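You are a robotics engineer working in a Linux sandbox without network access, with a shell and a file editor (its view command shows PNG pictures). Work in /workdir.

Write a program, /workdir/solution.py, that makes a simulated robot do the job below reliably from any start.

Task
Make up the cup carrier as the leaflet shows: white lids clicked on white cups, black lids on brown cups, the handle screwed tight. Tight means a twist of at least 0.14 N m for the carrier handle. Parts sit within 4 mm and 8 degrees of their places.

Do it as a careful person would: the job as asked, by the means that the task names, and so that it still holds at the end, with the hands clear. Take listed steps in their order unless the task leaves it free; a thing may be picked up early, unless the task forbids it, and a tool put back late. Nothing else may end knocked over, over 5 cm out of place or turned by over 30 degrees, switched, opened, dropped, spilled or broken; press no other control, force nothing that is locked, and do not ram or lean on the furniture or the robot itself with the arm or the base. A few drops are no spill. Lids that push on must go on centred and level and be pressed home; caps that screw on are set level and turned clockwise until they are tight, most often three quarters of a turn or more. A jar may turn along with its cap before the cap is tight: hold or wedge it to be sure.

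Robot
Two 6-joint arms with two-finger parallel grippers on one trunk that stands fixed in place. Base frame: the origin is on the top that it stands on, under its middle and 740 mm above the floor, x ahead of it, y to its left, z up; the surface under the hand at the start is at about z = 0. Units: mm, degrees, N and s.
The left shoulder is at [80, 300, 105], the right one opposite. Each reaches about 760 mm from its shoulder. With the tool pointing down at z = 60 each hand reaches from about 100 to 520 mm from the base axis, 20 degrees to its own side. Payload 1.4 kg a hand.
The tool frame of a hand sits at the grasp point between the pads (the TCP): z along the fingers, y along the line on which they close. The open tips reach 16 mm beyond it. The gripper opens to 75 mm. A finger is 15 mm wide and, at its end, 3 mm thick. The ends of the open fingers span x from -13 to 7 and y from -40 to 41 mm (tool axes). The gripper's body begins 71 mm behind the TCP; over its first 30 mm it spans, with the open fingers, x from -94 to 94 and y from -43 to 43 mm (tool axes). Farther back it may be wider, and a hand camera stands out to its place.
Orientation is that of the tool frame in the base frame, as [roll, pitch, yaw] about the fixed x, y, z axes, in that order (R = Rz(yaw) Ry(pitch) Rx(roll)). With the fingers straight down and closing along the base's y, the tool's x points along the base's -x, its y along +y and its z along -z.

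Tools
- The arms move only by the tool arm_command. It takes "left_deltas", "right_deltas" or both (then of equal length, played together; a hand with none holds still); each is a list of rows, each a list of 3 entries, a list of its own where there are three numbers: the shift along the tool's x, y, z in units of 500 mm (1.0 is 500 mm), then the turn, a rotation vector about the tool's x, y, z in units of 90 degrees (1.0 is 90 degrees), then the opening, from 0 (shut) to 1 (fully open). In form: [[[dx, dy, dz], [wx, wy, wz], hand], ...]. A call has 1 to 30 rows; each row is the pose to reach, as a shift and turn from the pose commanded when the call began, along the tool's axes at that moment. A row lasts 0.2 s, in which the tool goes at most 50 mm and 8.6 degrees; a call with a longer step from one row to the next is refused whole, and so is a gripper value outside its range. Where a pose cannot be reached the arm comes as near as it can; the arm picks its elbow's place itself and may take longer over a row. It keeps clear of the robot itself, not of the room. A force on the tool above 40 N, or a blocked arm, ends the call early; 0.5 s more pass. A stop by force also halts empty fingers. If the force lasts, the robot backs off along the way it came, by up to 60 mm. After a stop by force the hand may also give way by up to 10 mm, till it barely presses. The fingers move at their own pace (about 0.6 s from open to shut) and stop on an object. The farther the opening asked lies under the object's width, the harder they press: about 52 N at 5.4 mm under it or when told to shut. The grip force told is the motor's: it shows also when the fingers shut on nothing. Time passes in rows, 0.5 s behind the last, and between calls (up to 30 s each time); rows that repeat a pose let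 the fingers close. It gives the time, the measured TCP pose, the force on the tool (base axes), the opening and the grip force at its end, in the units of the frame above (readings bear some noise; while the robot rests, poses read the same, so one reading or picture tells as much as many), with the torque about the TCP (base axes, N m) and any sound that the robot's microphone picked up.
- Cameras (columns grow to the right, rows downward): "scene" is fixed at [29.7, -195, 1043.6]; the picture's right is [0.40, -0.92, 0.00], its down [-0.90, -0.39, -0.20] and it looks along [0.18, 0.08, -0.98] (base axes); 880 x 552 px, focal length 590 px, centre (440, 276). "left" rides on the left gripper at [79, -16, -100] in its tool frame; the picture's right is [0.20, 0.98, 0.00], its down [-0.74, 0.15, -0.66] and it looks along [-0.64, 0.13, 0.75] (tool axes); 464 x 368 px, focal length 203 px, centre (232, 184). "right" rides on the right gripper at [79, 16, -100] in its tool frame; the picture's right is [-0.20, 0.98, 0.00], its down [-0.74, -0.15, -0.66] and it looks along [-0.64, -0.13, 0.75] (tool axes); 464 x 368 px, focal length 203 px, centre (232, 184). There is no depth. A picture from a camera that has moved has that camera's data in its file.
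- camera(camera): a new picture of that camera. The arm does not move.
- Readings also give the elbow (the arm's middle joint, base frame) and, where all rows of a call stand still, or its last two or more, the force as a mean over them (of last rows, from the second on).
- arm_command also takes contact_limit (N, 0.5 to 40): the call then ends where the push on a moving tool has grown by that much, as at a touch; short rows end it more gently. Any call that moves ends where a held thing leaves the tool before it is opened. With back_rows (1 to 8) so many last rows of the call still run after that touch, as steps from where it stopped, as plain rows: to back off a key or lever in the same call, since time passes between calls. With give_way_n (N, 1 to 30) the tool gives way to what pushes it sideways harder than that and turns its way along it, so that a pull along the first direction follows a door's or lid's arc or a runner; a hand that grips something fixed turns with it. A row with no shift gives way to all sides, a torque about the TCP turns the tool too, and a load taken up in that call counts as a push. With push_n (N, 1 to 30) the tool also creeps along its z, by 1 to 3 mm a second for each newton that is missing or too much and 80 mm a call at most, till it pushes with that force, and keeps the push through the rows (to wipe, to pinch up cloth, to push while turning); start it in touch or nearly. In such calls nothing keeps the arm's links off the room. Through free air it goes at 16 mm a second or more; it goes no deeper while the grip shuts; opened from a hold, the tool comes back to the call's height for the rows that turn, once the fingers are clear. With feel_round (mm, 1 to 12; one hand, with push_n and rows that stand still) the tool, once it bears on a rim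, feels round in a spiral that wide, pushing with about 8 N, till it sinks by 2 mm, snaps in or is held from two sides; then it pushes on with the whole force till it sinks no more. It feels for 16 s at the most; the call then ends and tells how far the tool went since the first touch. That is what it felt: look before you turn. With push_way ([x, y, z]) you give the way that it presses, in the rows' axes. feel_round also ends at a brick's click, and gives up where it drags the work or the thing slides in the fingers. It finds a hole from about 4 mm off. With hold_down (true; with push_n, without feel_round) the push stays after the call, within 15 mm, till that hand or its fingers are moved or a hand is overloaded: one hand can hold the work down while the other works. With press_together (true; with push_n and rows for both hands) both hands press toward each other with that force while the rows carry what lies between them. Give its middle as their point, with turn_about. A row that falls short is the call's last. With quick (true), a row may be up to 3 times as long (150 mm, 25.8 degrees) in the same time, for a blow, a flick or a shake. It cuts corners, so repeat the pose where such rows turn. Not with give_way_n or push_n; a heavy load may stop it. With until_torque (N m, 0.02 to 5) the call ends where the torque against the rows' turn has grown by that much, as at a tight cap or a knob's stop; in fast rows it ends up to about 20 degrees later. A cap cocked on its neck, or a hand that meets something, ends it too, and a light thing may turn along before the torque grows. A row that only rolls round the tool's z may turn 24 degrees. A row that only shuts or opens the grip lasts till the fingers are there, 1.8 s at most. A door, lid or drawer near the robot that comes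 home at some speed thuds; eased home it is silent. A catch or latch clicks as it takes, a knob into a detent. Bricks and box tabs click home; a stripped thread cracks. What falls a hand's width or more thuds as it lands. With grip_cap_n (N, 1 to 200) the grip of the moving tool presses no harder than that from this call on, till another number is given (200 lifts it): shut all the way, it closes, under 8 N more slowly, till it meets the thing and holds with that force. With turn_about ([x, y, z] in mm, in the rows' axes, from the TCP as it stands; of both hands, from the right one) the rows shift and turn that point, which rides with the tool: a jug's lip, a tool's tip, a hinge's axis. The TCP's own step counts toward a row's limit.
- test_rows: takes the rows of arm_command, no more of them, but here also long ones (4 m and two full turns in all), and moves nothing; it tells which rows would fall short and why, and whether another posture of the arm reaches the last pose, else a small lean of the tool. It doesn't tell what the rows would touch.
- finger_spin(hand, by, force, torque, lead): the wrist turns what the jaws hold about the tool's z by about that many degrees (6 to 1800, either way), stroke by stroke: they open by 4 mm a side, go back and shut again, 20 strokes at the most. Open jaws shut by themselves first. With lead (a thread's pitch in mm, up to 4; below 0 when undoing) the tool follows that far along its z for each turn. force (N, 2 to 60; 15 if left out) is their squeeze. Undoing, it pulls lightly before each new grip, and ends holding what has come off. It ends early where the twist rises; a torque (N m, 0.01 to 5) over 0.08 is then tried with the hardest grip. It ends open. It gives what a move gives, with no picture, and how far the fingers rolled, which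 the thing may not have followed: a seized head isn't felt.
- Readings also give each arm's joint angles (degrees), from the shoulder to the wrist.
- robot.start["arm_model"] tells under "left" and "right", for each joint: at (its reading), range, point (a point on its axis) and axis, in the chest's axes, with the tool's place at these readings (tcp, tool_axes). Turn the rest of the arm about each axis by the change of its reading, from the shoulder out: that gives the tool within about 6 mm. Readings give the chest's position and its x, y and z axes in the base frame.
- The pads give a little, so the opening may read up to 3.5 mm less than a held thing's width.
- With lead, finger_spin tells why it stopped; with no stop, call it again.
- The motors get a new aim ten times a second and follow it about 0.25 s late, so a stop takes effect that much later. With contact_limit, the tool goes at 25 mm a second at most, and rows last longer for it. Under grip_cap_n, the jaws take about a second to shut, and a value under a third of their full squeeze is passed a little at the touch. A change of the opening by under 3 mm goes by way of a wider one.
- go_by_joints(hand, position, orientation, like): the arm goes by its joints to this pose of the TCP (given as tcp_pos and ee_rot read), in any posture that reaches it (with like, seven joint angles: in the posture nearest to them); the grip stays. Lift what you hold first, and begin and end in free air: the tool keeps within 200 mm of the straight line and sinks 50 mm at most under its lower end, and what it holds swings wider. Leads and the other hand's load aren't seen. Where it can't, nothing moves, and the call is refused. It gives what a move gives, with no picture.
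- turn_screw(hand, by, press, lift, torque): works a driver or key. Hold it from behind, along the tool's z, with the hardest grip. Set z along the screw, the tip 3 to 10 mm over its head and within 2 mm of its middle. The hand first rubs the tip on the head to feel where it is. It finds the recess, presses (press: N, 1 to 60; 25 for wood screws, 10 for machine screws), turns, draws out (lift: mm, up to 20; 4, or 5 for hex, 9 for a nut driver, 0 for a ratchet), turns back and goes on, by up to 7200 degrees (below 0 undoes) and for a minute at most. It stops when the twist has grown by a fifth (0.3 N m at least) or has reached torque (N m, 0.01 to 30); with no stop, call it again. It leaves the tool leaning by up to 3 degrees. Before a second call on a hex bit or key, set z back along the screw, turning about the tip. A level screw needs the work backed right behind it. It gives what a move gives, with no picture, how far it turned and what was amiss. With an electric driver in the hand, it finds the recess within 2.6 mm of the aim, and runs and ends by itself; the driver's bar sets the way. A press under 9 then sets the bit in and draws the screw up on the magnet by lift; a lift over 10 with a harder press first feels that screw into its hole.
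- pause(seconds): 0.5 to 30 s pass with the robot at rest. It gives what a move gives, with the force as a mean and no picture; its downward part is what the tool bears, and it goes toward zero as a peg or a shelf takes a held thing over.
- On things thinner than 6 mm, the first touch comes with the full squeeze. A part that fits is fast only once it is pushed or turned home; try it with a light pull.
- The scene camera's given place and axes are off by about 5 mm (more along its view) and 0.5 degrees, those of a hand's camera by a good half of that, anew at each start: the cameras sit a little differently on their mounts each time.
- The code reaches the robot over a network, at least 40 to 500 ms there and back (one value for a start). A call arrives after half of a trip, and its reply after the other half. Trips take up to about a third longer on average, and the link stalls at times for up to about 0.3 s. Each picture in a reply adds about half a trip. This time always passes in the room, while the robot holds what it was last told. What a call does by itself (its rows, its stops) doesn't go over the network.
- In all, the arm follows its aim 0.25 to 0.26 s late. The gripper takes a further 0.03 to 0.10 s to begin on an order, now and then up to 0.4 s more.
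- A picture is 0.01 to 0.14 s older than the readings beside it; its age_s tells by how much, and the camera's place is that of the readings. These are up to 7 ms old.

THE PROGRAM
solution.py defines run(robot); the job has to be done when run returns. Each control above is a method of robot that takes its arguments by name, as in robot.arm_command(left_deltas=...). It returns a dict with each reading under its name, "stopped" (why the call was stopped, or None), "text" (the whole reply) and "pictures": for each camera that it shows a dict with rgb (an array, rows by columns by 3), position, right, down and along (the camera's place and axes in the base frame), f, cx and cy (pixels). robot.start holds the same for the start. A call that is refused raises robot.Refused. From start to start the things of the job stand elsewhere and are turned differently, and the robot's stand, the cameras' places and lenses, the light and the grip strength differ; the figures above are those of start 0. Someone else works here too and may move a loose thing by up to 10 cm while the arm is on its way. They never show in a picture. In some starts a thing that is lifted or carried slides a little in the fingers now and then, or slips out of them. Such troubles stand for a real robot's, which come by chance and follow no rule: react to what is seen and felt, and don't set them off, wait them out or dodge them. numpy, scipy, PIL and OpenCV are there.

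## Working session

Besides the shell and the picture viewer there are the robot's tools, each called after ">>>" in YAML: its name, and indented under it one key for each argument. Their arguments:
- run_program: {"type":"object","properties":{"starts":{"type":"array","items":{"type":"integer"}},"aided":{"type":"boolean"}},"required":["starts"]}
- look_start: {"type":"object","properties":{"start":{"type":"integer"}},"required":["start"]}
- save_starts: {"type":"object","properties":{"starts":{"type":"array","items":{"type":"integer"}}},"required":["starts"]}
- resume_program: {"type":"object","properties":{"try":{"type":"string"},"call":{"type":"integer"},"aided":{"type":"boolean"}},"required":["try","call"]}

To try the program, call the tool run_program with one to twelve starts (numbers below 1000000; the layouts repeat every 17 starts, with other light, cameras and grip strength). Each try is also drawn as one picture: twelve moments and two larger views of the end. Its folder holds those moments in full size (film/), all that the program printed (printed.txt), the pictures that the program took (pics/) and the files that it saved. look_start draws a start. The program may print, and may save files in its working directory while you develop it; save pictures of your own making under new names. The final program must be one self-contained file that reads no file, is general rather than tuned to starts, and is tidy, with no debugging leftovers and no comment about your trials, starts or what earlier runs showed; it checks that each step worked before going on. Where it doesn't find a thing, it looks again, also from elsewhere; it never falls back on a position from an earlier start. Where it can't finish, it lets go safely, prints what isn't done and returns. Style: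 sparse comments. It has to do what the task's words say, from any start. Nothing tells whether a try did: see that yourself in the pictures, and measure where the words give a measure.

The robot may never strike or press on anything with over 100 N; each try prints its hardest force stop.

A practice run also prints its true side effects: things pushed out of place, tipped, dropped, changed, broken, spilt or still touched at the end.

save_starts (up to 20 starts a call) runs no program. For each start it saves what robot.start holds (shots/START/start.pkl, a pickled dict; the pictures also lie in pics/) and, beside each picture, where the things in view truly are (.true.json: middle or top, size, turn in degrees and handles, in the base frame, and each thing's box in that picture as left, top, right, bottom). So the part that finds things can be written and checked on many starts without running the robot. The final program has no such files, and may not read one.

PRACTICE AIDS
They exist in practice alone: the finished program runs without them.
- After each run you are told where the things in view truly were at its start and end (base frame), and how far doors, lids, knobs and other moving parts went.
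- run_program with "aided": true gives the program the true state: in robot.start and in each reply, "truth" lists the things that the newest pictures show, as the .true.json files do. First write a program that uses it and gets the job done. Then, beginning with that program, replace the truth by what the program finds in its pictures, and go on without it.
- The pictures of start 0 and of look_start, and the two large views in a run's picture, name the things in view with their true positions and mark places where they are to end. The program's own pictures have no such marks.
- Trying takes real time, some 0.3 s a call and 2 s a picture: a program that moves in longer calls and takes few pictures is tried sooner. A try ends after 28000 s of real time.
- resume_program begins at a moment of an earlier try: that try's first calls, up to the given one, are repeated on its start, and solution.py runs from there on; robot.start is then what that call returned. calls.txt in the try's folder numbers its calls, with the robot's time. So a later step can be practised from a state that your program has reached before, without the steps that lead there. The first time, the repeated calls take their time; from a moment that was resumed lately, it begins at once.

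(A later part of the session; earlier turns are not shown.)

```bash
cd /workdir && sed -n 1,560p solution.py
```

```text
"""Makes up the cup carrier: cups into their rings, lids clicked on, the handle screwed tight."""
import itertools
import re
from contextlib import contextmanager, suppress

import cv2
import numpy as np
from scipy import linalg
from scipy.spatial import ConvexHull
from scipy.spatial.transform import Rotation

UP = np.array([0.0, 0.0, 1.0])


# ---------------------------------------------------------------- geometry

def rot(axis, degrees):
    a = np.radians(degrees)
    k = "xyz".index(axis)
    i, j = (k + 1) % 3, (k + 2) % 3
    R = np.zeros(np.shape(a) + (3, 3))
    R[..., k, k] = 1
    R[..., i, i] = R[..., j, j] = np.cos(a)
    R[..., j, i] = np.sin(a)
    R[..., i, j] = -np.sin(a)
    return R


def turned(vector):
    return cv2.Rodrigues(np.radians(np.asarray(vector, float)))[0]


def turn_of(R):
    return Rotation.from_matrix(R[:3, :3]).as_rotvec(degrees=True)


def pose(R=np.eye(3), p=(0, 0, 0)):
    T = np.zeros(np.broadcast_shapes(np.shape(R)[:-2], np.shape(p)[:-1]) + (4, 4))
    T[..., :3, :3], T[..., :3, 3], T[..., 3, 3] = R, p, 1
    return T


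def inv(T):
    return pose(T[:3, :3].T, -T[:3, :3].T @ T[:3, 3])


def apply(T, points):
    return np.asarray(points, float) @ T[:3, :3].T + T[:3, 3]


def shifted(T, by):
    return pose(T[..., :3, :3], T[..., :3, 3] + by)


def about(point, R):
    return pose(R, point - R @ point)


def blend(A, B, t):
    R = A[:3, :3] @ turned(t * turn_of(A[:3, :3].T @ B[:3, :3]))
    return pose(R, A[:3, 3] + t * (B[:3, 3] - A[:3, 3]))


def norm(v):
    return np.linalg.norm(v, axis=-1)


def unit(v):
    v = np.asarray(v, float)
    return v / np.maximum(norm(v), 1e-9)[..., None]


def wrap(degrees, period=360.0):
    return (degrees + period / 2) % period - period / 2


def heading(v):
    return np.degrees(np.arctan2(v[1], v[0]))


def angle_between(a, b):
    return np.degrees(np.arccos(np.clip(unit(a) @ unit(b), -1, 1)))


def aligning(a, b):
    """The least rotation that takes direction a to direction b."""
    axis = np.cross(a, b)
    if norm(axis) < 1e-6:
        axis = np.cross(a, [0.6, 0.8, 0.01])
    return turned(unit(axis) * angle_between(a, b))


def circle(radius, z=0.0, n=48):
    a = np.arange(n) * 2 * np.pi / n
    return np.c_[radius * np.cos(a), radius * np.sin(a), np.full(n, float(z))]


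def lathe(*profile):
    return np.vstack([circle(radius, z) for radius, z in profile])


def box(x, y, z):
    return np.array(list(itertools.product(x, y, z)), float)


def twists(R, pivot):
    """Motion of space per mm of shift along, and per degree of turn about, axes R at a pivot."""
    turn = np.radians(R)
    return np.block([[R, np.cross(pivot, turn.T).T], [np.zeros((3, 3)), turn]])


# ---------------------------------------------------------------- kinematics

SHOULDER = np.array([20.0, 0.0, 105.0])
UPPER_ARM = np.array([0.0, 0.0, 264.0])
FOREARM = np.array([-60.0, 0.0, 245.0])
WRIST = np.array([0.0, 0.0, 74.0])
TOOL = np.array([44.0, 0.0, 166.3])
JOINT_AXES = "zyyyxz"
MID_POSTURE = np.array([0.0, 15.0, 95.0, 60.0, 0.0, 0.0])


class Chain:
    """One arm's six joints, counted alike for both sides, and what is known of its errors.

    The state holds a shift and turn for each link and for the camera, then each joint's
    error of scale, then each joint's passing error.
    """

    def __init__(self, side, model):
        s = 1.0 if side == "right" else -1.0
        self.signs = np.array([s, 1, 1, 1, s, s])
        self.foot = np.array([*model["point"][0][:2], 0.0])
        ends = np.array([self.angles(end) for end in np.array(model["range"]).T])
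        self.low, self.high = ends.min(0), ends.max(0)
        self.low[2] = 26.0
        self.ideal = pose(p=np.array([self.foot, SHOULDER, UPPER_ARM, FOREARM, WRIST, 0 * UP, [78.8, 16.4 * s, -100]]))
        self.ideal[6, :3, :3] = rot("z", 90 + 11.72 * s) @ rot("x", -41.08)
        self.slop = np.array([0.17, 0.1, 0.1, 0.15, 0.1, 0.1])
        links = np.tile([1.5, 1.5, 1.5, 0.7, 0.7, 0.7], (6, 1))
        links[range(6), [3 + "xyz".index(a) for a in JOINT_AXES]] = [1, 1.5, 1.5, 2.5, 2, 2.5]
        self.spread = np.r_[links.ravel(), [2, 2, 4], [0.3] * 3, [0.007] * 6, self.slop]
        self.set(np.zeros(len(self.spread)))

    def set(self, state, change=0.0):
        self.state = state + change
        errors = self.state[:42].reshape(7, 6)
        self.links = self.ideal @ pose([turned(e[3:]) for e in errors], errors[:, :3])

    def angles(self, reading):
        return (np.delete(np.asarray(reading, float), 2) - [0, 0, 0, 0, 90, 0]) * self.signs

    def frames(self, q, true=True):
        """The frame after each joint, then the tool's: as they truly lie, or as the robot reads them."""
        q = np.asarray(q, float)
        if true:
            q = q + self.state[42:48] * (q - MID_POSTURE) + self.state[48:]
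        T, out = np.eye(4), []
        for k, axis in enumerate(JOINT_AXES):
            T = T @ (self.links if true else self.ideal)[k] @ pose(rot(axis, q[..., k]))
            out.append(T)
        return out + [T @ pose(p=TOOL)]

    def tool(self, q, true=True):
        return self.frames(q, true)[-1]

    def sway(self, q, camera):
        """Motion of the tool, or of its camera, for each entry of the state."""
        frames = self.frames(q)
        joints = [before @ link for before, link in zip([np.eye(4)] + frames[:5] + frames[6:], self.links)]
        blocks = [twists(T[:3, :3], T[:3, 3]) for T in joints]
        axes = np.array([b[:, 3 + "xyz".index(a)] for b, a in zip(blocks, JOINT_AXES)]).T
        return np.hstack(blocks[:6] + [blocks[6] * camera, axes * (q - MID_POSTURE), axes])

    def solve(self, T, true=True):
        """Joint readings for tool poses; those out of reach get a negative slack."""
        if true:
            q = self.solve(T, False)
            for _ in range(3):
                q = self.solve(self.tool(q, False) @ np.linalg.inv(self.tool(q)) @ T, False)
            return q
        w = T[..., :3, 3] - T[..., :3, :3] @ TOOL - self.foot
        yaw = np.degrees(np.arctan2(w[..., 1], w[..., 0]))
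        M = rot("z", -yaw) @ T[..., :3, :3]
        pitch = np.arctan2(M[..., 0, 2], M[..., 2, 2])
        x = norm(w[..., :2]) - SHOULDER[0] - WRIST[2] * np.sin(pitch)
        z = w[..., 2] - SHOULDER[2] - WRIST[2] * np.cos(pitch)
        a, b = norm(UPPER_ARM), norm(FOREARM)
        bend = np.arccos(np.clip((x * x + z * z - a * a - b * b) / (2 * a * b), -1, 1))
        shoulder = np.arctan2(x, z) - np.arctan2(b * np.sin(bend), a + b * np.cos(bend))
        elbow = bend - np.arctan2(FOREARM[0], FOREARM[2])
        rest = [shoulder, elbow, pitch - shoulder - elbow, -np.arcsin(np.clip(M[..., 1, 2], -1, 1)),
                np.arctan2(M[..., 1, 0], M[..., 1, 1])]
        return wrap(np.stack([yaw, *np.degrees(rest)], -1))

    def slack(self, q):
        return np.minimum(q - self.low, self.high - q).min(-1)


# ---------------------------------------------------------------- shapes

COMPASS = unit(np.vstack([circle(1, z, 12) for z in (-1, 0, 1)]))


class Solid:
    """A convex piece of a thing."""

    def __init__(self, points, colour=None):
        self.points, self.colour = np.asarray(points, float), colour
        self.middle = (self.points.min(0) + self.points.max(0)) / 2
        self.radius = norm(self.points - self.middle).max()
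        faces = ConvexHull(self.points[::4] if len(self.points) > 90 else self.points).equations[:, :3]
        self.normals = unit(np.unique(np.vstack([faces, COMPASS]).round(2), axis=0))
        self.offsets = (self.points @ self.normals.T).max(0)

    def distance(self, p):
        return (p @ self.normals.T - self.offsets).max(-1)

    def entry(self, eye, points, margin=0.0):
        """How far along the lines from the eye to these points it is met, as a share; infinity if not at all."""
        start = self.normals @ eye - self.offsets - margin
        rate = (points - eye) @ self.normals.T
        t = -start / np.where(np.abs(rate) < 1e-9, 1e-9, rate)
        first = np.where(rate < 0, t, 0).max(1)
        return np.where(first < np.where(rate >= 0, t, 1).min(1), first, np.inf)

    def skin(self):
        """Evenly spread points of the surface, and their outward normals scaled by the area that each stands for."""
        step = np.clip(np.ptp(self.points, axis=0).min() / 3, 4, 8)
        points = self.middle + step * (np.mgrid[-12:12, -12:12, -12:12].reshape(3, -1).T + 0.45)
        points = points[np.abs(self.distance(points)) < step / 2]
        normals = self.normals[(points @ self.normals.T - self.offsets).argmax(1)]
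        return points - normals * self.distance(points)[:, None], normals * step ** 2


class Shape:
    """Solids, painted rings (middle, radius, side, colour) and the point by which it is spotted."""

    def __init__(self, name, solids, middle, rings=(), noise=0.5):
        self.name, self.solids, self.rings, self.noise = name, solids, rings, noise
        self.middle = np.array(middle, float)
        self.points = np.vstack([s.points for s in solids])
        self.body = np.vstack([self.points[::4], np.outer(np.linspace(0, 1, 7), self.middle)])
        self.skins = {colour: Solid(np.vstack([s.points for s in solids if s.colour == colour])).skin()
                      for colour in {s.colour for s in solids} - {None}}

    def distance(self, p):
        return np.min([s.distance(p) for s in self.solids], axis=0)


CARRIER_TOP = 34.0
CARRIER_FLOOR = 6.0
STUD_TOP = 48.0
CUP_HEIGHT = 57.0
CUP_WIDTH = 54.0
BAR_HEIGHT = 100.0
WELLS = [(np.array([41.0 * x, 41.0 * y, 0.0]), "white" if x == y else "tan") for x in (1, -1) for y in (1, -1)]

CARRIER = Shape("carrier", [Solid(box((-82, 82), (-82, 82), (0, CARRIER_TOP)), "thing"),
                            Solid(lathe((2.5, CARRIER_TOP), (2.5, STUD_TOP)))], (0, 0, CARRIER_TOP),
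                [(at + 34.4 * UP, radius, side, colour) for at, colour in WELLS
                 for radius, side in ((31.5, 1), (25.5, -1))], noise=0.2)
CUP = Shape("cup", [Solid(lathe((19.8, 0), (26.3, 55)), "paper"),
                    Solid(lathe((27.3, 54.5), (28, 55.7), (27.3, CUP_HEIGHT)), "paper")], (0, 0, 32))
WHITE_LID, BLACK_LID = (Shape("lid", [Solid(lathe((29.9, 0), (29, 5.5)), colour),
                                      Solid(lathe((26.2, 5.5), (23.1, 16.8)), colour)], (0, 0, 7))
                        for colour in ("white", "black"))
BAR = lathe((8, -27.8), (9.9, -26), (9.9, 26), (8, 27.8))[:, ::-1] + BAR_HEIGHT * UP
HANDLE = Shape("handle", [Solid(BAR, "brown"), Solid(lathe((4.9, 10), (4.9, 92)), "steel"),
                          Solid(lathe((6.9, 0), (6.9, 11.5)), "steel")], BAR_HEIGHT * UP)
BLOCK = Shape("block", [Solid(box((-27.8, 27.8), (-27.8, 27.8), (0, 15.6)), "brown"), Solid(lathe((2, 15), (2, 26)))],
              (0, 0, 10))
LEAFLET = Shape("leaflet", [Solid(np.vstack([box((-210, 210), (0, 193), [0]), box((-210, 210), [154], [265])]))],
                (0, 90, 100))
MAST = Shape("mast", [Solid(lathe((52, 0), (52, 50), (40, 110))),
                      Solid(np.vstack([circle(26, 80), circle(26, 545) - [163, 0, 0]])),
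                      Solid(box((-190, -70), (-62, 62), (540, 705)))], (0, 0, 0))
ARM_FOOT = Shape("foot", [Solid(box((-38, 38), (-102, 102), (0, 20))), Solid(lathe((45, 0), (55, 140)))], (0, 0, 0))
EYE = Shape("camera", [Solid(box((-20, 20), (-20, 20), (-20, 20)))], (0, 0, 0))
WALL = Shape("wall", [Solid(box((-1500, 1500), (0, 300), (0, 1500)))], (0, 0, 0))

FINGER_TIP = np.vstack([box((-5.7, 6.2), (0, 2.7), [15.6]), box((-29.2, 6.9), (0, 7.5), [-14.4])])
FINGER_ROOT = np.vstack([FINGER_TIP[4:], box([7], (0, 23), (-50, -68)), box([-95], (0, 23), (-50, -68))])
PALM = np.vstack([box((-92, 7), (-43, 43), (-61, -71)), box((-92, 7), (-43, 43), [-110])])
FINGER_BALLS = np.array([(x, y, z, r) for xs, y, z, r in (
    ((-2.5, 3.5), 1.5, 13.5, 2.5), ((-11, -4, 3.5), 2.2, 4, 3), ((-21, -9, 2.5), 3.2, -8, 4),
    ((-32, -16, 1), 5.5, -22, 6), ((-50, -34, -18, -2), 8.5, -38, 9),
    ((-85, -65, -45, -25, -5), 12, -57, 12)) for x in xs], float)
PALM_BALLS = np.array([(x, y, -76, 15) for x in (-80, -56, -32, -8) for y in (-28, 0, 28)]
                      + [(-44, 0, z, 31) for z in (-110, -140, -168)] + [(-82, 0, -92, 16)], float)
CAMERA_BALLS = np.array([(79, 16, -102, 19), (50, 12, -104, 8), (25, 9, -105, 8), (0, 6, -107, 8)], float)
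LINK_BALLS = {
    3: np.array([(-52, 0, 74, 32), (-78, 0, 74, 32), (-35, 0, 35, 28), (0, 0, 0, 42)], float),
    2: np.array([(-60, 0, z, 36) for z in range(10, 240, 45)] + [(0, 0, 0, 45)], float),
    1: np.array([(0, 0, z, 36) for z in range(240, 50, -45)], float)}


def both_fingers(part, opening):
    one = part + np.eye(part.shape[1])[1] * opening / 2
    return [one, one * (1 - 2 * np.eye(part.shape[1])[1])]


def moved(T, balls):
    centres = balls[:, :3] @ np.swapaxes(T[..., :3, :3], -1, -2) + T[..., None, :3, 3]
    return np.concatenate([centres, np.broadcast_to(balls[:, 3:], centres.shape[:-1] + (1,))], -1)


# ---------------------------------------------------------------- pictures

def ramp(x, start, end):
    return np.clip((x - start) / (end - start), 0, 1)


def sample(image, uv):
    flat = np.asarray(uv, np.float32).reshape(-1, 2)
    padded = np.vstack([flat, np.zeros((1024 - len(flat) % 1024, 2), np.float32)]).reshape(-1, 1024, 2)
    values = cv2.remap(image, padded, None, cv2.INTER_LINEAR, borderMode=cv2.BORDER_REPLICATE)
    return values.reshape(-1, *image.shape[2:])[:len(flat)].reshape(uv.shape[:-1] + image.shape[2:])


def table_colour(rgb):
    """The commonest green of a picture, or None if it shows too little of the table."""
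    logs = np.log(rgb + 6)
    green = (2 * logs[..., 1] - logs[..., 0] - logs[..., 2] > 0.26) & (rgb[..., 1] > 45) \
        & (rgb[..., 1] > rgb[..., 0]) & (rgb[..., 1] > rgb[..., 2])
    return np.median(rgb[green], axis=0) if green.mean() > 0.04 else None


def colour_maps(rgb, table):
    """How much each pixel looks like each material, with the table as the white balance."""
    logs = np.log(rgb + 6) - np.log(table + 6)
    red, blue = logs[..., 0] - logs[..., 1], logs[..., 2] - logs[..., 1]
    light = rgb[..., 1] / table[1]
    green = ramp(np.hypot(red, blue), 0.17, 0.09) * ramp(light, 0.15, 0.3)
    brown = ramp(red - blue, 0.17, 0.32) * (1 - green)
    grey = (1 - green) * (1 - brown)
    maps = {"table": green, "thing": 1 - green, "brown": brown, "white": grey * ramp(light, 0.28, 0.48),
            "black": (1 - 0.7 * brown) * np.maximum((1 - green) * ramp(light, 0.6, 0.35), ramp(light, 0.42, 0.28)),
            "tan": brown * ramp(light, 0.4, 0.65), "paper": (1 - green) * ramp(light + 0.08 * brown, 0.25, 0.5),
            "steel": np.full_like(green, 0.6)}
    # Dark things look thinner than they are.
    return {name: cv2.dilate(m.astype(np.float32), None, iterations=int(name in ("black", "brown")))
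            for name, m in maps.items()}


class View:
    def __init__(self, picture, last_table):
        raw = np.asarray(picture["rgb"], np.float32)
        rgb = cv2.GaussianBlur(raw, (0, 0), 0.6)
        self.linear = cv2.GaussianBlur((raw / 255) ** 2.2, (0, 0), 0.6)
        self.f = picture["f"]
        self.centre = np.array([picture["cx"], picture["cy"]]) - 0.5
        self.size = np.array(raw.shape[1::-1])
        axes = np.array([picture["right"], picture["down"], picture["along"]], float).T
        self.given = pose(Rotation.from_matrix(axes).as_matrix(), picture["position"])
        self.pose = self.given
        self.table = table_colour(rgb)
        if self.table is None:
            self.table = last_table
        self.maps = colour_maps(rgb, self.table)
        self.clear = np.ones(raw.shape[:2], np.float32)

    def pixels(self, in_camera):
        return self.centre + self.f * in_camera[..., :2] / np.maximum(in_camera[..., 2:], 1.0)

    def project(self, points):
        return self.pixels(apply(inv(self.pose), points))

    def rays(self, uv):
        return np.c_[(uv - self.centre) / self.f, np.ones(len(uv))]

    def on_plane(self, uv, z):
        rays = self.rays(uv) @ self.pose[:3, :3].T
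        return self.pose[:3, 3] + rays * (z - self.pose[2, 3]) / np.minimum(rays[..., 2:], -1e-3)

    def slopes(self, points, normals):
        """How points move along these normals in the picture for a small motion of space."""
        p = apply(inv(self.pose), points)
        along = np.c_[normals, -(normals * p[:, :2]).sum(1) / p[:, 2]] * self.f / p[:, 2:] @ self.pose[:3, :3].T
        return np.c_[along, np.cross(points, along)]

    def shows(self, uv):
        inside = ((uv > 2) & (uv < self.size - 3)).all(-1)
        return inside & (sample(self.clear, uv) > 0.5)

    def paint(self, image, points, value):
        """Fills the patch that the hull of these points covers."""
        p = apply(inv(self.pose), points)
        ahead, behind = p[p[:, 2] > 15], p[p[:, 2] <= 15]
        if len(ahead) and len(behind):
            a, b = ahead[:, None], behind[None]
            ahead = np.vstack([ahead, (a + (b - a) * (a[..., 2:] - 15) / (a - b)[..., 2:]).reshape(-1, 3)])
        if len(ahead):
            cv2.fillConvexPoly(image, cv2.convexHull(self.pixels(ahead).round().astype(np.int32)), value)

    def outline(self, shape, T):
        """Points of a shape (in its own frame) on the edges that it shows, their outward normals, their colours."""
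        to_camera = inv(self.pose) @ T
        solids = [s for s in shape.solids if s.colour and apply(to_camera, s.points)[:, 2].min() > 10]
        corners = [self.pixels(apply(to_camera, s.points)) for s in solids]
        hulls = [cv2.convexHull(uv.astype(np.float32), returnPoints=False)[:, 0] for uv in corners]
        sides = [uv[np.roll(h, -1)] - uv[h] for uv, h in zip(corners, hulls)]
        outward = [unit(d[:, ::-1] * [1, -1]) for d in sides]
        parts = [(np.zeros((0, 3)), np.zeros((0, 2)), np.full(0, ""))]
        for k, (solid, hull) in enumerate(zip(solids, hulls)):
            run = np.r_[0, np.cumsum(norm(sides[k]))]
            at = np.arange(1, run[-1], max(2.0, run[-1] / 130))
            i = np.searchsorted(run, at) - 1
            share = ((at - run[i]) / (run[i + 1] - run[i]))[:, None]
            points = solid.points[hull[i]] * (1 - share) + solid.points[np.roll(hull, -1)[i]] * share
            uv = self.pixels(apply(to_camera, points))
            free = np.ones(len(uv), bool)
            for j in set(range(len(solids))) - {k}:
                free &= (uv @ outward[j].T - (corners[j][hulls[j]] * outward[j]).sum(1)).max(1) > 0
            parts.append((points[free], outward[k][i][free], np.full(free.sum(), solid.colour)))
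        for middle, radius, side, colour in shape.rings:
            points = circle(radius) + middle
            p = apply(to_camera, points)
            if p[:, 2].min() > 10:
                uv = self.pixels(p)
                along = unit(np.roll(uv, -1, 0) - np.roll(uv, 1, 0))
                parts.append((points, side * along[:, ::-1] * [-1, 1], np.full(len(uv), colour)))
        return [np.concatenate(column) for column in zip(*parts)]

    def match(self, uv, normals, colours, reach):
        """The shift in the picture at which an outline fits best, and how well (0 to 1)."""
        gap = np.clip(np.ptp(uv, axis=0).max() / 30, 1.5, 2.5)
        steps = np.arange(-int(reach / gap), int(reach / gap) + 1) * gap
        shifts = np.stack(np.meshgrid(steps, steps), -1).reshape(-1, 1, 2)
        scores = []
        for colour in set(colours) - {"steel"}:
            k = np.flatnonzero(colours == colour)[::1 + len(uv) // 120]
            inner, outer = (sample(self.maps[colour], uv[k] + d * normals[k] + shifts) for d in (-gap, gap))
            scores.append(np.where(self.shows(uv[k] + shifts), inner * (1 - outer), 0.25))
        if not scores:
            return np.zeros(2), 0.0
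        scores = np.hstack(scores).mean(1)
        best = np.argmax(scores - 0.08 * norm(shifts[:, 0]) / max(reach, 1))
        return shifts[best, 0], scores[best]

    def edges(self, uv, normals, colours, reach):
        """Offsets along the normals at which patches of these colours end, and how distinct each is."""
        steps = np.arange(-reach - 2, reach + 2.1, 0.5)
        line = uv[:, None] + steps[:, None] * normals[:, None]
        rgb, inner = sample(self.linear, line), np.zeros(line.shape[:2])
        for colour in set(colours):
            inner[colours == colour] = sample(self.maps[colour], line[colours == colour])
        slope = norm(rgb[:, 2:] - rgb[:, :-2])[:, 2:-2]
        mid = slope[:, 1:-1]
        contrast = mid / (norm(rgb[:, 4:-4]) + 0.02)
        fit = (0.1 + inner[:, 1:-7]) * (1.25 - inner[:, 7:-1])
        peak = (mid >= slope[:, :-2]) & (mid > slope[:, 2:])
        strength = peak * fit * contrast / (contrast + 0.15)
        best = np.argmax(strength * np.exp(-0.5 * (steps[4:-4] / reach) ** 2), axis=1)
        rows = np.arange(len(uv))
        before, at, after = (slope[rows, best + k] for k in range(3))
        fine = np.clip(0.5 * (after - before) / np.maximum(2 * at - before - after, 1e-6), -1, 1)
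        return steps[4:-4][best] + 0.5 * fine, strength[rows, best]


# ---------------------------------------------------------------- where things are

FAR_OFF = (40, 40, 0.15, 0.15, 0.15, 25)
RIGID = (0, 0, 0, 0, 0, 0)
# How far a thing may have got since it was last seen, from the likeliest to the least likely.
STANDING = [RIGID, (2.5, 2.5, 0, 0, 0, 4), (10, 10, 0, 0, 0, 8)]
LYING = [(0.5, 0.5, 0.2, 0.3, 0.3, 0.5), (4, 4, 0.3, 0.5, 0.5, 5), (10, 10, 1, 2, 2, 12)]
FITTED = [(0.05, 0.05, 0, 0, 0, 0), (1.5, 1.5, 1.5, 3, 3, 3)]
HELD = [(0.2, 0.1, 0.2, 0.2, 0.5, 0.2), (2.5, 0.5, 2.5, 3, 6, 3), (6, 0.5, 6, 8, 15, 6)]


class Thing:
    """A pose with its uncertainty, in the room or relative to what holds it."""

    def __init__(self, shape, local, parent=None):
        self.shape, self.state, self.parent = shape, local, parent
        self.span = None
        self.brownness = 0.0
        self.verdict, self.quality, self.credit = "hidden", 0.0, 0
        self.fitted = self.plain = False

    @property
    def pose(self):
        return self.state if self.parent is None else self.parent.pose @ self.state

    @property
    def at(self):
        return self.pose[:3, 3]

    @property
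    def middle(self):
        return apply(self.pose, self.shape.middle)

    @property
    def lean(self):
        return angle_between(self.pose[:3, 2], UP)

    @property
    def freedom(self):
        if self.parent is None:
            return LYING if 3 < self.lean < 177 else STANDING
        return FITTED if isinstance(self.parent, Thing) else HELD

    @property
    def dent(self):
        """A paper cup goes oval between the fingers."""
        if self.shape is not CUP or self.freedom is not HELD:
            return np.eye(4)
        across = self.state[1, :3]
        return pose(np.eye(3) - max(0, 1 - self.parent.gap / self.parent.hold.width) * np.outer(across, across))

    def distance(self, points):
        return self.shape.distance(apply(inv(self.pose), points))

    def pivot(self, state):
        return np.zeros(3) if self.freedom is HELD else apply(state, self.shape.middle * (self.freedom is LYING))

    def set(self, state, change):
        self.state = shifted(about(self.pivot(state), turned(change[3:])) @ state, change[:3])

    def sway(self):
        frame = np.eye(4) if self.parent is None else self.parent.pose
        own = [(self.span, twists(frame[:3, :3], apply(frame, self.pivot(self.state))))] if self.span else []
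        return own if self.parent is None else own + self.parent.sway()


class Belief:
    """A Kalman filter over the arms' errors, the cameras and the things together."""

    def __init__(self):
        self.nodes = []
        self.cov = np.zeros((0, 0))

    def add(self, node, spread):
        node.span = slice(len(self.cov), len(self.cov) + len(spread))
        self.cov = linalg.block_diag(self.cov, np.diag(np.square(spread)))
        self.nodes.append(node)
        return node

    def drop(self, node):
        self.cov = np.delete(np.delete(self.cov, node.span, 0), node.span, 1)
        size = node.span.stop - node.span.start
        for later in self.nodes[self.nodes.index(node) + 1:]:
            later.span = slice(later.span.start - size, later.span.stop - size)
        self.nodes.remove(node)

    def loosen(self, node, spread, keep=1.0):
        k = np.arange(node.span.start, node.span.stop)[-len(spread):]
        self.cov[k] *= keep
        self.cov[:, k] *= keep
        self.cov[k, k] += np.square(spread)

    def save(self):
        return self.cov.copy(), {node: node.state for node in self.nodes}

    def restore(self, saved, view):
        self.cov = saved[0].copy()
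        self.update(saved[1], np.zeros(len(self.cov)), view)

    def update(self, states, change, view):
```

>>> run_program:
  starts: [1003,1004,1005,1006,1007,1008,1009,1010,1011,1012,1013,1014]

```text
start 1003: the program ran to its end; ended at 1062 s after 551 calls; force stops 0; side effects: none; picture: runs/036_start1003/film.png
truly, at the start (base frame, mm): cup carrier middle [268.0, -162.0, 24.0], turned 64.0 degrees; tasting cup middle [112.0, -67.0, 29.0], turned -27.0 degrees; tasting cup middle [50.0, 89.0, 29.0], turned 94.0 degrees; tasting cup middle [428.0, -91.0, 29.0], turned 165.0 degrees; tasting cup middle [348.0, -16.0, 29.0], turned -47.0 degrees; sip lid middle [484.0, -459.0, 9.0], turned 70.0 degrees; sip lid middle [428.0, -264.0, 9.0], turned -9.0 degrees; sip lid middle [292.0, -407.0, 9.0], turned -21.0 degrees; sip lid middle [602.0, -269.0, 9.0], turned 57.0 degrees; carrier handle middle [497.0, -168.0, 55.0], turned 6.0 degrees; peg block middle [583.0, -392.0, 13.0], turned -45.0 degrees; leaflet middle [522.0, 77.0, 133.0], turned -47.0 degrees
truly, at the end (base frame, mm): cup carrier middle [269.0, -160.0, 24.0], turned 62.0 degrees; tasting cup middle [253.0, -104.0, 35.0], turned -9.0 degrees; tasting cup middle [287.0, -216.0, 35.0], turned 154.0 degrees; tasting cup middle [325.0, -144.0, 35.0], turned -74.0 degrees; sip lid middle [287.0, -216.0, 67.0], turned 105.0 degrees; sip lid middle [325.0, -144.0, 67.0], turned 44.0 degrees; sip lid middle [253.0, -104.0, 67.0], turned 37.0 degrees; sip lid middle [214.0, -176.0, 67.0], turned 64.0 degrees; carrier handle middle [269.0, -160.0, 94.0], turned 47.0 degrees; leaflet middle [522.0, 77.0, 133.0], turned -47.0 degrees; peg block middle [583.0, -392.0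, 13.0], turned -45.0 degrees
The carrier is made up.

start 1004: the program ran to its end; ended at 1051 s after 578 calls; force stops 0; side effects: none; picture: runs/036_start1004/film.png
truly, at the start (base frame, mm): cup carrier middle [320.0, -214.0, 24.0], turned -44.0 degrees; tasting cup middle [208.0, -118.0, 29.0], turned 101.0 degrees; tasting cup middle [132.0, 70.0, 29.0], turned -86.0 degrees; tasting cup middle [292.0, -34.0, 29.0], turned -131.0 degrees; tasting cup middle [206.0, 16.0, 29.0], turned 20.0 degrees; sip lid middle [491.0, -235.0, 9.0], turned 138.0 degrees; sip lid middle [260.0, -377.0, 9.0], turned -177.0 degrees; sip lid middle [477.0, -427.0, 9.0], turned 94.0 degrees; sip lid middle [643.0, -290.0, 9.0], turned -108.0 degrees; carrier handle middle [579.0, -452.0, 55.0], turned 54.0 degrees; peg block middle [556.0, -504.0, 13.0], turned -66.0 degrees; leaflet middle [464.0, 41.0, 133.0], turned -45.0 degrees
truly, at the end (base frame, mm): cup carrier middle [321.0, -212.0, 24.0], turned -46.0 degrees; tasting cup middle [264.0, -210.0, 35.0], turned 16.0 degrees; tasting cup middle [323.0, -155.0, 35.0], turned 170.0 degrees; tasting cup middle [381.0, -212.0, 35.0], turned -159.0 degrees; tasting cup middle [320.0, -269.0, 35.0], turned -33.0 degrees; sip lid middle [264.0, -210.0, 67.0], turned 115.0 degrees; sip lid middle [323.0, -155.0, 67.0], turned -137.0 degrees; sip lid middle [381.0, -212.0, 67.0], turned 107.0 degrees; sip lid middle [320.0, -269.0, 67.0], turned -130.0 degrees; carrier handle middle [321.0, -212.0, 94.0], turned 121.0 degrees; leaflet middle [464.0, 41.0, 133.0], turned -45.0 degrees; peg block middle [556.0, -504.0, 13.0], turned -66.0 degrees
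Looking again: the right arm stopped: stopped in row 10 (right hand): the held thing left the tool; the commanded pose is now the measured one
The carrier is made up.

start 1005: the program ran to its end; ended at 1072 s after 555 calls; force stops 0; side effects: none; picture: runs/036_start1005/film.png
truly, at the start (base frame, mm): cup carrier middle [251.0, -155.0, 24.0], turned -116.0 degrees; tasting cup middle [81.0, -80.0, 29.0], turned -150.0 degrees; tasting cup middle [353.0, 46.0, 29.0], turned 31.0 degrees; tasting cup middle [50.0, 104.0, 29.0], turned 134.0 degrees; tasting cup middle [144.0, -23.0, 29.0], turned -28.0 degrees; sip lid middle [519.0, -158.0, 9.0], turned 4.0 degrees; sip lid middle [287.0, -347.0, 9.0], turned -49.0 degrees; sip lid middle [450.0, -444.0, 9.0], turned -123.0 degrees; sip lid middle [669.0, -137.0, 9.0], turned 114.0 degrees; carrier handle middle [477.0, -205.0, 55.0], turned -116.0 degrees; peg block middle [583.0, -392.0, 13.0], turned -45.0 degrees; leaflet middle [513.0, 111.0, 133.0], turned -42.0 degrees
truly, at the end (base frame, mm): cup carrier middle [249.0, -155.0, 24.0], turned -119.0 degrees; tasting cup middle [267.0, -211.0, 35.0], turned 98.0 degrees; tasting cup middle [305.0, -138.0, 35.0], turned -4.0 degrees; tasting cup middle [233.0, -98.0, 35.0], turned 65.0 degrees; sip lid middle [267.0, -211.0, 67.0], turned 11.0 degrees; sip lid middle [305.0, -138.0, 67.0], turned -4.0 degrees; sip lid middle [233.0, -98.0, 67.0], turned -84.0 degrees; sip lid middle [195.0, -172.0, 67.0], turned 90.0 degrees; carrier handle middle [249.0, -155.0, 94.0], turned -123.0 degrees; leaflet middle [513.0, 111.0, 133.0], turned -42.0 degrees; peg block middle [583.0, -392.0, 13.0], turned -45.0 degrees
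The carrier is made up.

start 1006: the program ran to its end; ended at 989 s after 601 calls; force stops 0; side effects: none; picture: runs/036_start1006/film.png
truly, at the start (base frame, mm): cup carrier middle [472.0, -232.0, 24.0], turned -39.0 degrees; tasting cup middle [376.0, -112.0, 29.0], turned -37.0 degrees; tasting cup middle [274.0, -96.0, 29.0], turned 94.0 degrees; tasting cup middle [281.0, 49.0, 29.0], turned 6.0 degrees; tasting cup middle [125.0, -26.0, 29.0], turned 159.0 degrees; sip lid middle [249.0, -429.0, 9.0], turned 146.0 degrees; sip lid middle [680.0, -574.0, 9.0], turned -43.0 degrees; sip lid middle [599.0, -370.0, 9.0], turned 100.0 degrees; sip lid middle [266.0, -285.0, 9.0], turned 107.0 degrees; carrier handle middle [641.0, -339.0, 55.0], turned -145.0 degrees; leaflet middle [562.0, 16.0, 133.0], turned -43.0 degrees
truly, at the end (base frame, mm): cup carrier middle [478.0, -234.0, 24.0], turned -41.0 degrees; tasting cup middle [537.0, -229.0, 35.0], turned -19.0 degrees; tasting cup middle [473.0, -176.0, 35.0], turned 59.0 degrees; tasting cup middle [421.0, -238.0, 35.0], turned -40.0 degrees; tasting cup middle [482.0, -290.0, 35.0], turned 131.0 degrees; sip lid middle [421.0, -238.0, 67.0], turned -166.0 degrees; sip lid middle [482.0, -290.0, 67.0], turned -20.0 degrees; sip lid middle [537.0, -229.0, 67.0], turned 65.0 degrees; sip lid middle [473.0, -176.0, 67.0], turned 142.0 degrees; carrier handle middle [478.0, -234.0, 94.0], turned -152.0 degrees; leaflet middle [562.0, 16.0, 133.0], turned -43.0 degrees
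The carrier is made up.

start 1007: the program ran to its end; ended at 1058 s after 595 calls; force stops 0; side effects: none; picture: runs/036_start1007/film.png
truly, at the start (base frame, mm): cup carrier middle [340.0, -162.0, 24.0], turned -144.0 degrees; tasting cup middle [228.0, -320.0, 29.0], turned 11.0 degrees; tasting cup middle [294.0, 67.0, 29.0], turned -9.0 degrees; tasting cup middle [210.0, 117.0, 29.0], turned 95.0 degrees; tasting cup middle [133.0, -99.0, 29.0], turned -81.0 degrees; sip lid middle [473.0, -248.0, 9.0], turned -162.0 degrees; sip lid middle [754.0, -467.0, 9.0], turned -129.0 degrees; sip lid middle [525.0, -396.0, 9.0], turned 168.0 degrees; sip lid middle [281.0, -396.0, 9.0], turned 154.0 degrees; carrier handle middle [696.0, -303.0, 55.0], turned -58.0 degrees; peg block middle [662.0, -327.0, 13.0], turned -37.0 degrees; leaflet middle [523.0, 57.0, 133.0], turned -45.0 degrees
truly, at the end (base frame, mm): cup carrier middle [345.0, -159.0, 24.0], turned -150.0 degrees; tasting cup middle [362.0, -102.0, 35.0], turned 83.0 degrees; tasting cup middle [290.0, -143.0, 35.0], turned 14.0 degrees; tasting cup middle [330.0, -213.0, 35.0], turned 23.0 degrees; tasting cup middle [403.0, -173.0, 35.0], turned -152.0 degrees; sip lid middle [330.0, -213.0, 67.0], turned -164.0 degrees; sip lid middle [290.0, -143.0, 67.0], turned -120.0 degrees; sip lid middle [362.0, -102.0, 67.0], turned -121.0 degrees; sip lid middle [403.0, -173.0, 67.0], turned 171.0 degrees; carrier handle middle [345.0, -159.0, 94.0], turned -51.0 degrees; leaflet middle [523.0, 57.0, 133.0], turned -45.0 degrees
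Looking again: a cup is not where it was
The carrier is made up.

start 1008: the program ran to its end; ended at 1043 s after 559 calls; force stops 0; side effects: none; picture: runs/036_start1008/film.png
truly, at the start (base frame, mm): cup carrier middle [299.0, -285.0, 24.0], turned 55.0 degrees; tasting cup middle [313.0, -71.0, 29.0], turned 162.0 degrees; tasting cup middle [305.0, 171.0, 29.0], turned -104.0 degrees; tasting cup middle [456.0, -182.0, 29.0], turned -97.0 degrees; tasting cup middle [225.0, -123.0, 29.0], turned 24.0 degrees; sip lid middle [603.0, -264.0, 9.0], turned -73.0 degrees; sip lid middle [421.0, -421.0, 9.0], turned -158.0 degrees; sip lid middle [528.0, -368.0, 9.0], turned -43.0 degrees; sip lid middle [638.0, -534.0, 9.0], turned -18.0 degrees; carrier handle middle [603.0, -328.0, 55.0], turned -32.0 degrees; peg block middle [619.0, -428.0, 13.0], turned -45.0 degrees; leaflet middle [599.0, 9.0, 133.0], turned -38.0 degrees
truly, at the end (base frame, mm): cup carrier middle [301.0, -283.0, 24.0], turned 53.0 degrees; tasting cup middle [294.0, -226.0, 35.0], turned 115.0 degrees; tasting cup middle [245.0, -292.0, 35.0], turned -140.0 degrees; tasting cup middle [309.0, -340.0, 35.0], turned -135.0 degrees; tasting cup middle [358.0, -275.0, 35.0], turned -42.0 degrees; sip lid middle [309.0, -340.0, 67.0], turned 78.0 degrees; sip lid middle [358.0, -275.0, 67.0], turned -152.0 degrees; sip lid middle [294.0, -226.0, 67.0], turned -59.0 degrees; sip lid middle [245.0, -292.0, 67.0], turned -33.0 degrees; carrier handle middle [301.0, -283.0, 94.0], turned 13.0 degrees; peg block middle [619.0, -428.0, 13.0], turned -45.0 degrees
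The carrier is made up.

start 1009: the program ran to its end; ended at 990 s after 582 calls; force stops 0; side effects: none; picture: runs/036_start1009/film.png
truly, at the start (base frame, mm): cup carrier middle [283.0, -290.0, 24.0], turned 79.0 degrees; tasting cup middle [351.0, -100.0, 29.0], turned -27.0 degrees; tasting cup middle [235.0, -12.0, 29.0], turned -173.0 degrees; tasting cup middle [221.0, -126.0, 29.0], turned -40.0 degrees; tasting cup middle [127.0, 35.0, 29.0], turned 170.0 degrees; sip lid middle [436.0, -155.0, 9.0], turned 172.0 degrees; sip lid middle [491.0, -243.0, 9.0], turned 62.0 degrees; sip lid middle [548.0, -501.0, 9.0], turned 44.0 degrees; sip lid middle [443.0, -416.0, 9.0], turned 141.0 degrees; carrier handle middle [579.0, -567.0, 9.0], turned -9.0 degrees; peg block middle [619.0, -428.0, 13.0], turned -45.0 degrees; leaflet middle [539.0, 70.0, 133.0], turned -51.0 degrees
truly, at the end (base frame, mm): cup carrier middle [286.0, -290.0, 24.0], turned 78.0 degrees; tasting cup middle [317.0, -339.0, 35.0], turned -63.0 degrees; tasting cup middle [333.0, -259.0, 35.0], turned 167.0 degrees; tasting cup middle [254.0, -242.0, 35.0], turned -113.0 degrees; tasting cup middle [236.0, -322.0, 35.0], turned 51.0 degrees; sip lid middle [254.0, -242.0, 67.0], turned -149.0 degrees; sip lid middle [236.0, -322.0, 67.0], turned 109.0 degrees; sip lid middle [317.0, -339.0, 67.0], turned 100.0 degrees; sip lid middle [333.0, -259.0, 67.0], turned 153.0 degrees; carrier handle middle [286.0, -290.0, 94.0], turned 89.0 degrees; leaflet middle [539.0, 70.0, 133.0], turned -51.0 degrees; peg block middle [619.0, -428.0, 13.0], turned -45.0 degrees
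The carrier is made up.

start 1010: the program ran to its end; ended at 1057 s after 701 calls; force stops 0; side effects: none; picture: runs/036_start1010/film.png
truly, at the start (base frame, mm): cup carrier middle [383.0, 150.0, 24.0], turned 86.0 degrees; tasting cup middle [152.0, 169.0, 29.0], turned 31.0 degrees; tasting cup middle [530.0, 250.0, 29.0], turned -40.0 degrees; tasting cup middle [695.0, 264.0, 29.0], turned -98.0 degrees; tasting cup middle [373.0, 399.0, 29.0], turned 163.0 degrees; sip lid middle [31.0, 136.0, 9.0], turned 133.0 degrees; sip lid middle [243.0, 34.0, 9.0], turned -170.0 degrees; sip lid middle [53.0, -130.0, 9.0], turned -177.0 degrees; sip lid middle [232.0, -104.0, 9.0], turned -54.0 degrees; carrier handle middle [142.0, -20.0, 55.0], turned 24.0 degrees; leaflet middle [535.0, -65.0, 133.0], turned -132.0 degrees; peg block middle [113.0, -50.0, 13.0], turned -119.0 degrees
truly, at the end (base frame, mm): cup carrier middle [387.0, 152.0, 24.0], turned 83.0 degrees; tasting cup middle [351.0, 197.0, 35.0], turned 23.0 degrees; tasting cup middle [342.0, 117.0, 35.0], turned -74.0 degrees; tasting cup middle [424.0, 107.0, 35.0], turned -34.0 degrees; tasting cup middle [431.0, 189.0, 35.0], turned 91.0 degrees; sip lid middle [424.0, 107.0, 67.0], turned 154.0 degrees; sip lid middle [342.0, 117.0, 67.0], turned 153.0 degrees; sip lid middle [351.0, 197.0, 67.0], turned 160.0 degrees; sip lid middle [431.0, 189.0, 67.0], turned -3.0 degrees; carrier handle middle [387.0, 152.0, 94.0], turned 72.0 degrees; peg block middle [113.0, -50.0, 13.0], turned -119.0 degrees; leaflet middle [535.0, -65.0, 133.0], turned -132.0 degrees
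The carrier is made up.

start 1011: the program ran to its end; ended at 861 s after 508 calls; force stops 0; side effects: none; picture: runs/036_start1011/film.png
truly, at the start (base frame, mm): cup carrier middle [369.0, -173.0, 24.0], turned 166.0 degrees; tasting cup middle [225.0, -347.0, 29.0], turned 160.0 degrees; tasting cup middle [141.0, -200.0, 29.0], turned -63.0 degrees; tasting cup middle [220.0, 16.0, 29.0], turned -176.0 degrees; tasting cup middle [133.0, -54.0, 29.0], turned 47.0 degrees; sip lid middle [527.0, -252.0, 9.0], turned -30.0 degrees; sip lid middle [344.0, -480.0, 9.0], turned 89.0 degrees; sip lid middle [453.0, -601.0, 9.0], turned -43.0 degrees; sip lid middle [503.0, -368.0, 9.0], turned -70.0 degrees; carrier handle middle [437.0, -488.0, 55.0], turned 50.0 degrees; leaflet middle [545.0, 8.0, 133.0], turned -38.0 degrees; peg block middle [583.0, -463.0, 13.0], turned -45.0 degrees
truly, at the end (base frame, mm): cup carrier middle [372.0, -170.0, 24.0], turned 164.0 degrees; tasting cup middle [424.0, -141.0, 35.0], turned -117.0 degrees; tasting cup middle [402.0, -222.0, 35.0], turned -50.0 degrees; tasting cup middle [323.0, -198.0, 35.0], turned 150.0 degrees; tasting cup middle [344.0, -120.0, 35.0], turned 10.0 degrees; sip lid middle [424.0, -141.0, 67.0], turned -33.0 degrees; sip lid middle [402.0, -222.0, 67.0], turned 132.0 degrees; sip lid middle [323.0, -198.0, 67.0], turned 13.0 degrees; sip lid middle [344.0, -120.0, 67.0], turned -49.0 degrees; carrier handle middle [372.0, -170.0, 94.0], turned 137.0 degrees; peg block middle [583.0, -463.0, 13.0], turned -45.0 degrees; leaflet middle [545.0, 8.0, 133.0], turned -38.0 degrees
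The carrier is made up.

start 1012: the program ran to its end; ended at 1231 s after 617 calls; force stops 0; side effects: none; picture: runs/036_start1012/film.png
truly, at the start (base frame, mm): cup carrier middle [299.0, -174.0, 24.0], turned -152.0 degrees; tasting cup middle [158.0, -93.0, 29.0], turned 104.0 degrees; tasting cup middle [306.0, 36.0, 29.0], turned 19.0 degrees; tasting cup middle [203.0, 131.0, 29.0], turned -80.0 degrees; tasting cup middle [148.0, 23.0, 29.0], turned 115.0 degrees; sip lid middle [481.0, -131.0, 9.0], turned -28.0 degrees; sip lid middle [558.0, -223.0, 9.0], turned 128.0 degrees; sip lid middle [396.0, -9.0, 9.0], turned -122.0 degrees; sip lid middle [413.0, -482.0, 9.0], turned -28.0 degrees; carrier handle middle [487.0, -274.0, 55.0], turned -54.0 degrees; peg block middle [548.0, -357.0, 13.0], turned -45.0 degrees; leaflet middle [527.0, 72.0, 133.0], turned -45.0 degrees
truly, at the end (base frame, mm): cup carrier middle [300.0, -172.0, 24.0], turned -155.0 degrees; tasting cup middle [320.0, -118.0, 35.0], turned 38.0 degrees; tasting cup middle [246.0, -152.0, 35.0], turned 48.0 degrees; tasting cup middle [279.0, -227.0, 35.0], turned -144.0 degrees; tasting cup middle [355.0, -193.0, 35.0], turned 14.0 degrees; sip lid middle [320.0, -118.0, 67.0], turned 59.0 degrees; sip lid middle [246.0, -152.0, 67.0], turned 76.0 degrees; sip lid middle [279.0, -227.0, 67.0], turned -161.0 degrees; sip lid middle [355.0, -193.0, 67.0], turned -21.0 degrees; carrier handle middle [300.0, -172.0, 94.0], turned -48.0 degrees; peg block middle [548.0, -357.0, 13.0], turned -45.0 degrees; leaflet middle [527.0, 72.0, 133.0], turned -45.0 degrees
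Looking again: the right arm stopped: stopped in row 6 (right hand): the held thing left the tool; the commanded pose is now the measured one
Looking again: a lid is not where it was
The carrier is made up.

start 1013: the program ran to its end; ended at 1004 s after 553 calls; force stops 0; side effects: none; picture: runs/036_start1013/film.png
truly, at the start (base frame, mm): cup carrier middle [252.0, -192.0, 24.0], turned 152.0 degrees; tasting cup middle [231.0, 27.0, 29.0], turned 135.0 degrees; tasting cup middle [403.0, 132.0, 29.0], turned 95.0 degrees; tasting cup middle [163.0, 95.0, 29.0], turned 49.0 degrees; sip lid middle [603.0, -301.0, 9.0], turned 65.0 degrees; sip lid middle [608.0, -550.0, 9.0], turned -12.0 degrees; sip lid middle [518.0, -375.0, 9.0], turned 143.0 degrees; sip lid middle [429.0, -243.0, 9.0], turned 40.0 degrees; carrier handle middle [484.0, -288.0, 55.0], turned 65.0 degrees; peg block middle [619.0, -428.0, 13.0], turned -45.0 degrees; leaflet middle [658.0, -55.0, 133.0], turned -44.0 degrees
truly, at the end (base frame, mm): cup carrier middle [258.0, -191.0, 24.0], turned 148.0 degrees; tasting cup middle [271.0, -247.0, 35.0], turned 78.0 degrees; tasting cup middle [314.0, -177.0, 35.0], turned 103.0 degrees; tasting cup middle [246.0, -133.0, 35.0], turned -32.0 degrees; sip lid middle [314.0, -177.0, 67.0], turned 114.0 degrees; sip lid middle [246.0, -133.0, 67.0], turned 36.0 degrees; sip lid middle [202.0, -204.0, 67.0], turned 160.0 degrees; sip lid middle [271.0, -247.0, 67.0], turned -55.0 degrees; carrier handle middle [258.0, -191.0, 94.0], turned 131.0 degrees; peg block middle [619.0, -428.0, 13.0], turned -45.0 degrees
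The carrier is made up.

start 1014: the program ran to its end; ended at 1014 s after 597 calls; force stops 0; side effects: none; picture: runs/036_start1014/film.png
truly, at the start (base frame, mm): cup carrier middle [323.0, -219.0, 24.0], turned -44.0 degrees; tasting cup middle [428.0, -123.0, 29.0], turned 133.0 degrees; tasting cup middle [183.0, -80.0, 29.0], turned -40.0 degrees; tasting cup middle [266.0, 72.0, 29.0], turned 61.0 degrees; sip lid middle [551.0, -251.0, 9.0], turned 55.0 degrees; sip lid middle [420.0, -345.0, 9.0], turned -7.0 degrees; sip lid middle [428.0, -464.0, 9.0], turned -175.0 degrees; sip lid middle [489.0, -313.0, 9.0], turned -47.0 degrees; carrier handle middle [412.0, -356.0, 22.0], turned 9.0 degrees; peg block middle [583.0, -463.0, 13.0], turned -45.0 degrees; leaflet middle [586.0, -36.0, 133.0], turned -52.0 degrees
truly, at the end (base frame, mm): cup carrier middle [287.0, -253.0, 24.0], turned -46.0 degrees; tasting cup middle [345.0, -252.0, 35.0], turned 172.0 degrees; tasting cup middle [287.0, -195.0, 35.0], turned 102.0 degrees; tasting cup middle [285.0, -310.0, 35.0], turned -1.0 degrees; sip lid middle [345.0, -252.0, 67.0], turned 42.0 degrees; sip lid middle [285.0, -310.0, 67.0], turned -36.0 degrees; sip lid middle [228.0, -252.0, 67.0], turned -118.0 degrees; sip lid middle [287.0, -195.0, 67.0], turned -57.0 degrees; carrier handle middle [287.0, -253.0, 94.0], turned -62.0 degrees; peg block middle [583.0, -463.0, 13.0], turned -45.0 degrees; leaflet middle [586.0, -36.0, 133.0], turned -52.0 degrees
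The carrier is made up.
```

```bash
cd /workdir && python3 tmp/ends.py 036 && cat tmp/ends.py && ls runs/036_start1014 && head -5 runs/036_start1014/calls.txt
```

```text
import sys,glob,cv2,numpy as np
ims=[]
for d in sorted(sum([glob.glob('/workdir/runs/%s_start*'%a) for a in sys.argv[1:]],[])):
    im=cv2.imread(d+'/film.png'); h,w=im.shape[:2]
    fs=sorted(glob.glob(d+'/pics/*.png')+glob.glob(d+'/pics/*.jpg'),key=lambda f:int(f.split('/')[-1].split('_')[0]))
    p=cv2.imread(fs[-1])[::-1,::-1]; p=cv2.resize(np.ascontiguousarray(p[110:,40:424]),None,fx=.72,fy=.72,interpolation=cv2.INTER_AREA)
    cv2.putText(p,d.split('start')[-1],(3,16),0,.55,(0,255,255),2); ims.append(p)
while len(ims)%6: ims.append(ims[0]*0)
cv2.imwrite('/workdir/tmp/a.png',np.vstack([np.hstack(ims[i:i+6]) for i in range(0,len(ims),6)]))
calls.txt
film
film.png
pics
printed.txt
solution.py
1 0.1 s camera
2 3.9 s arm_command
3 6.3 s arm_command
4 8.4 s arm_command
5 10.8 s arm_command
```

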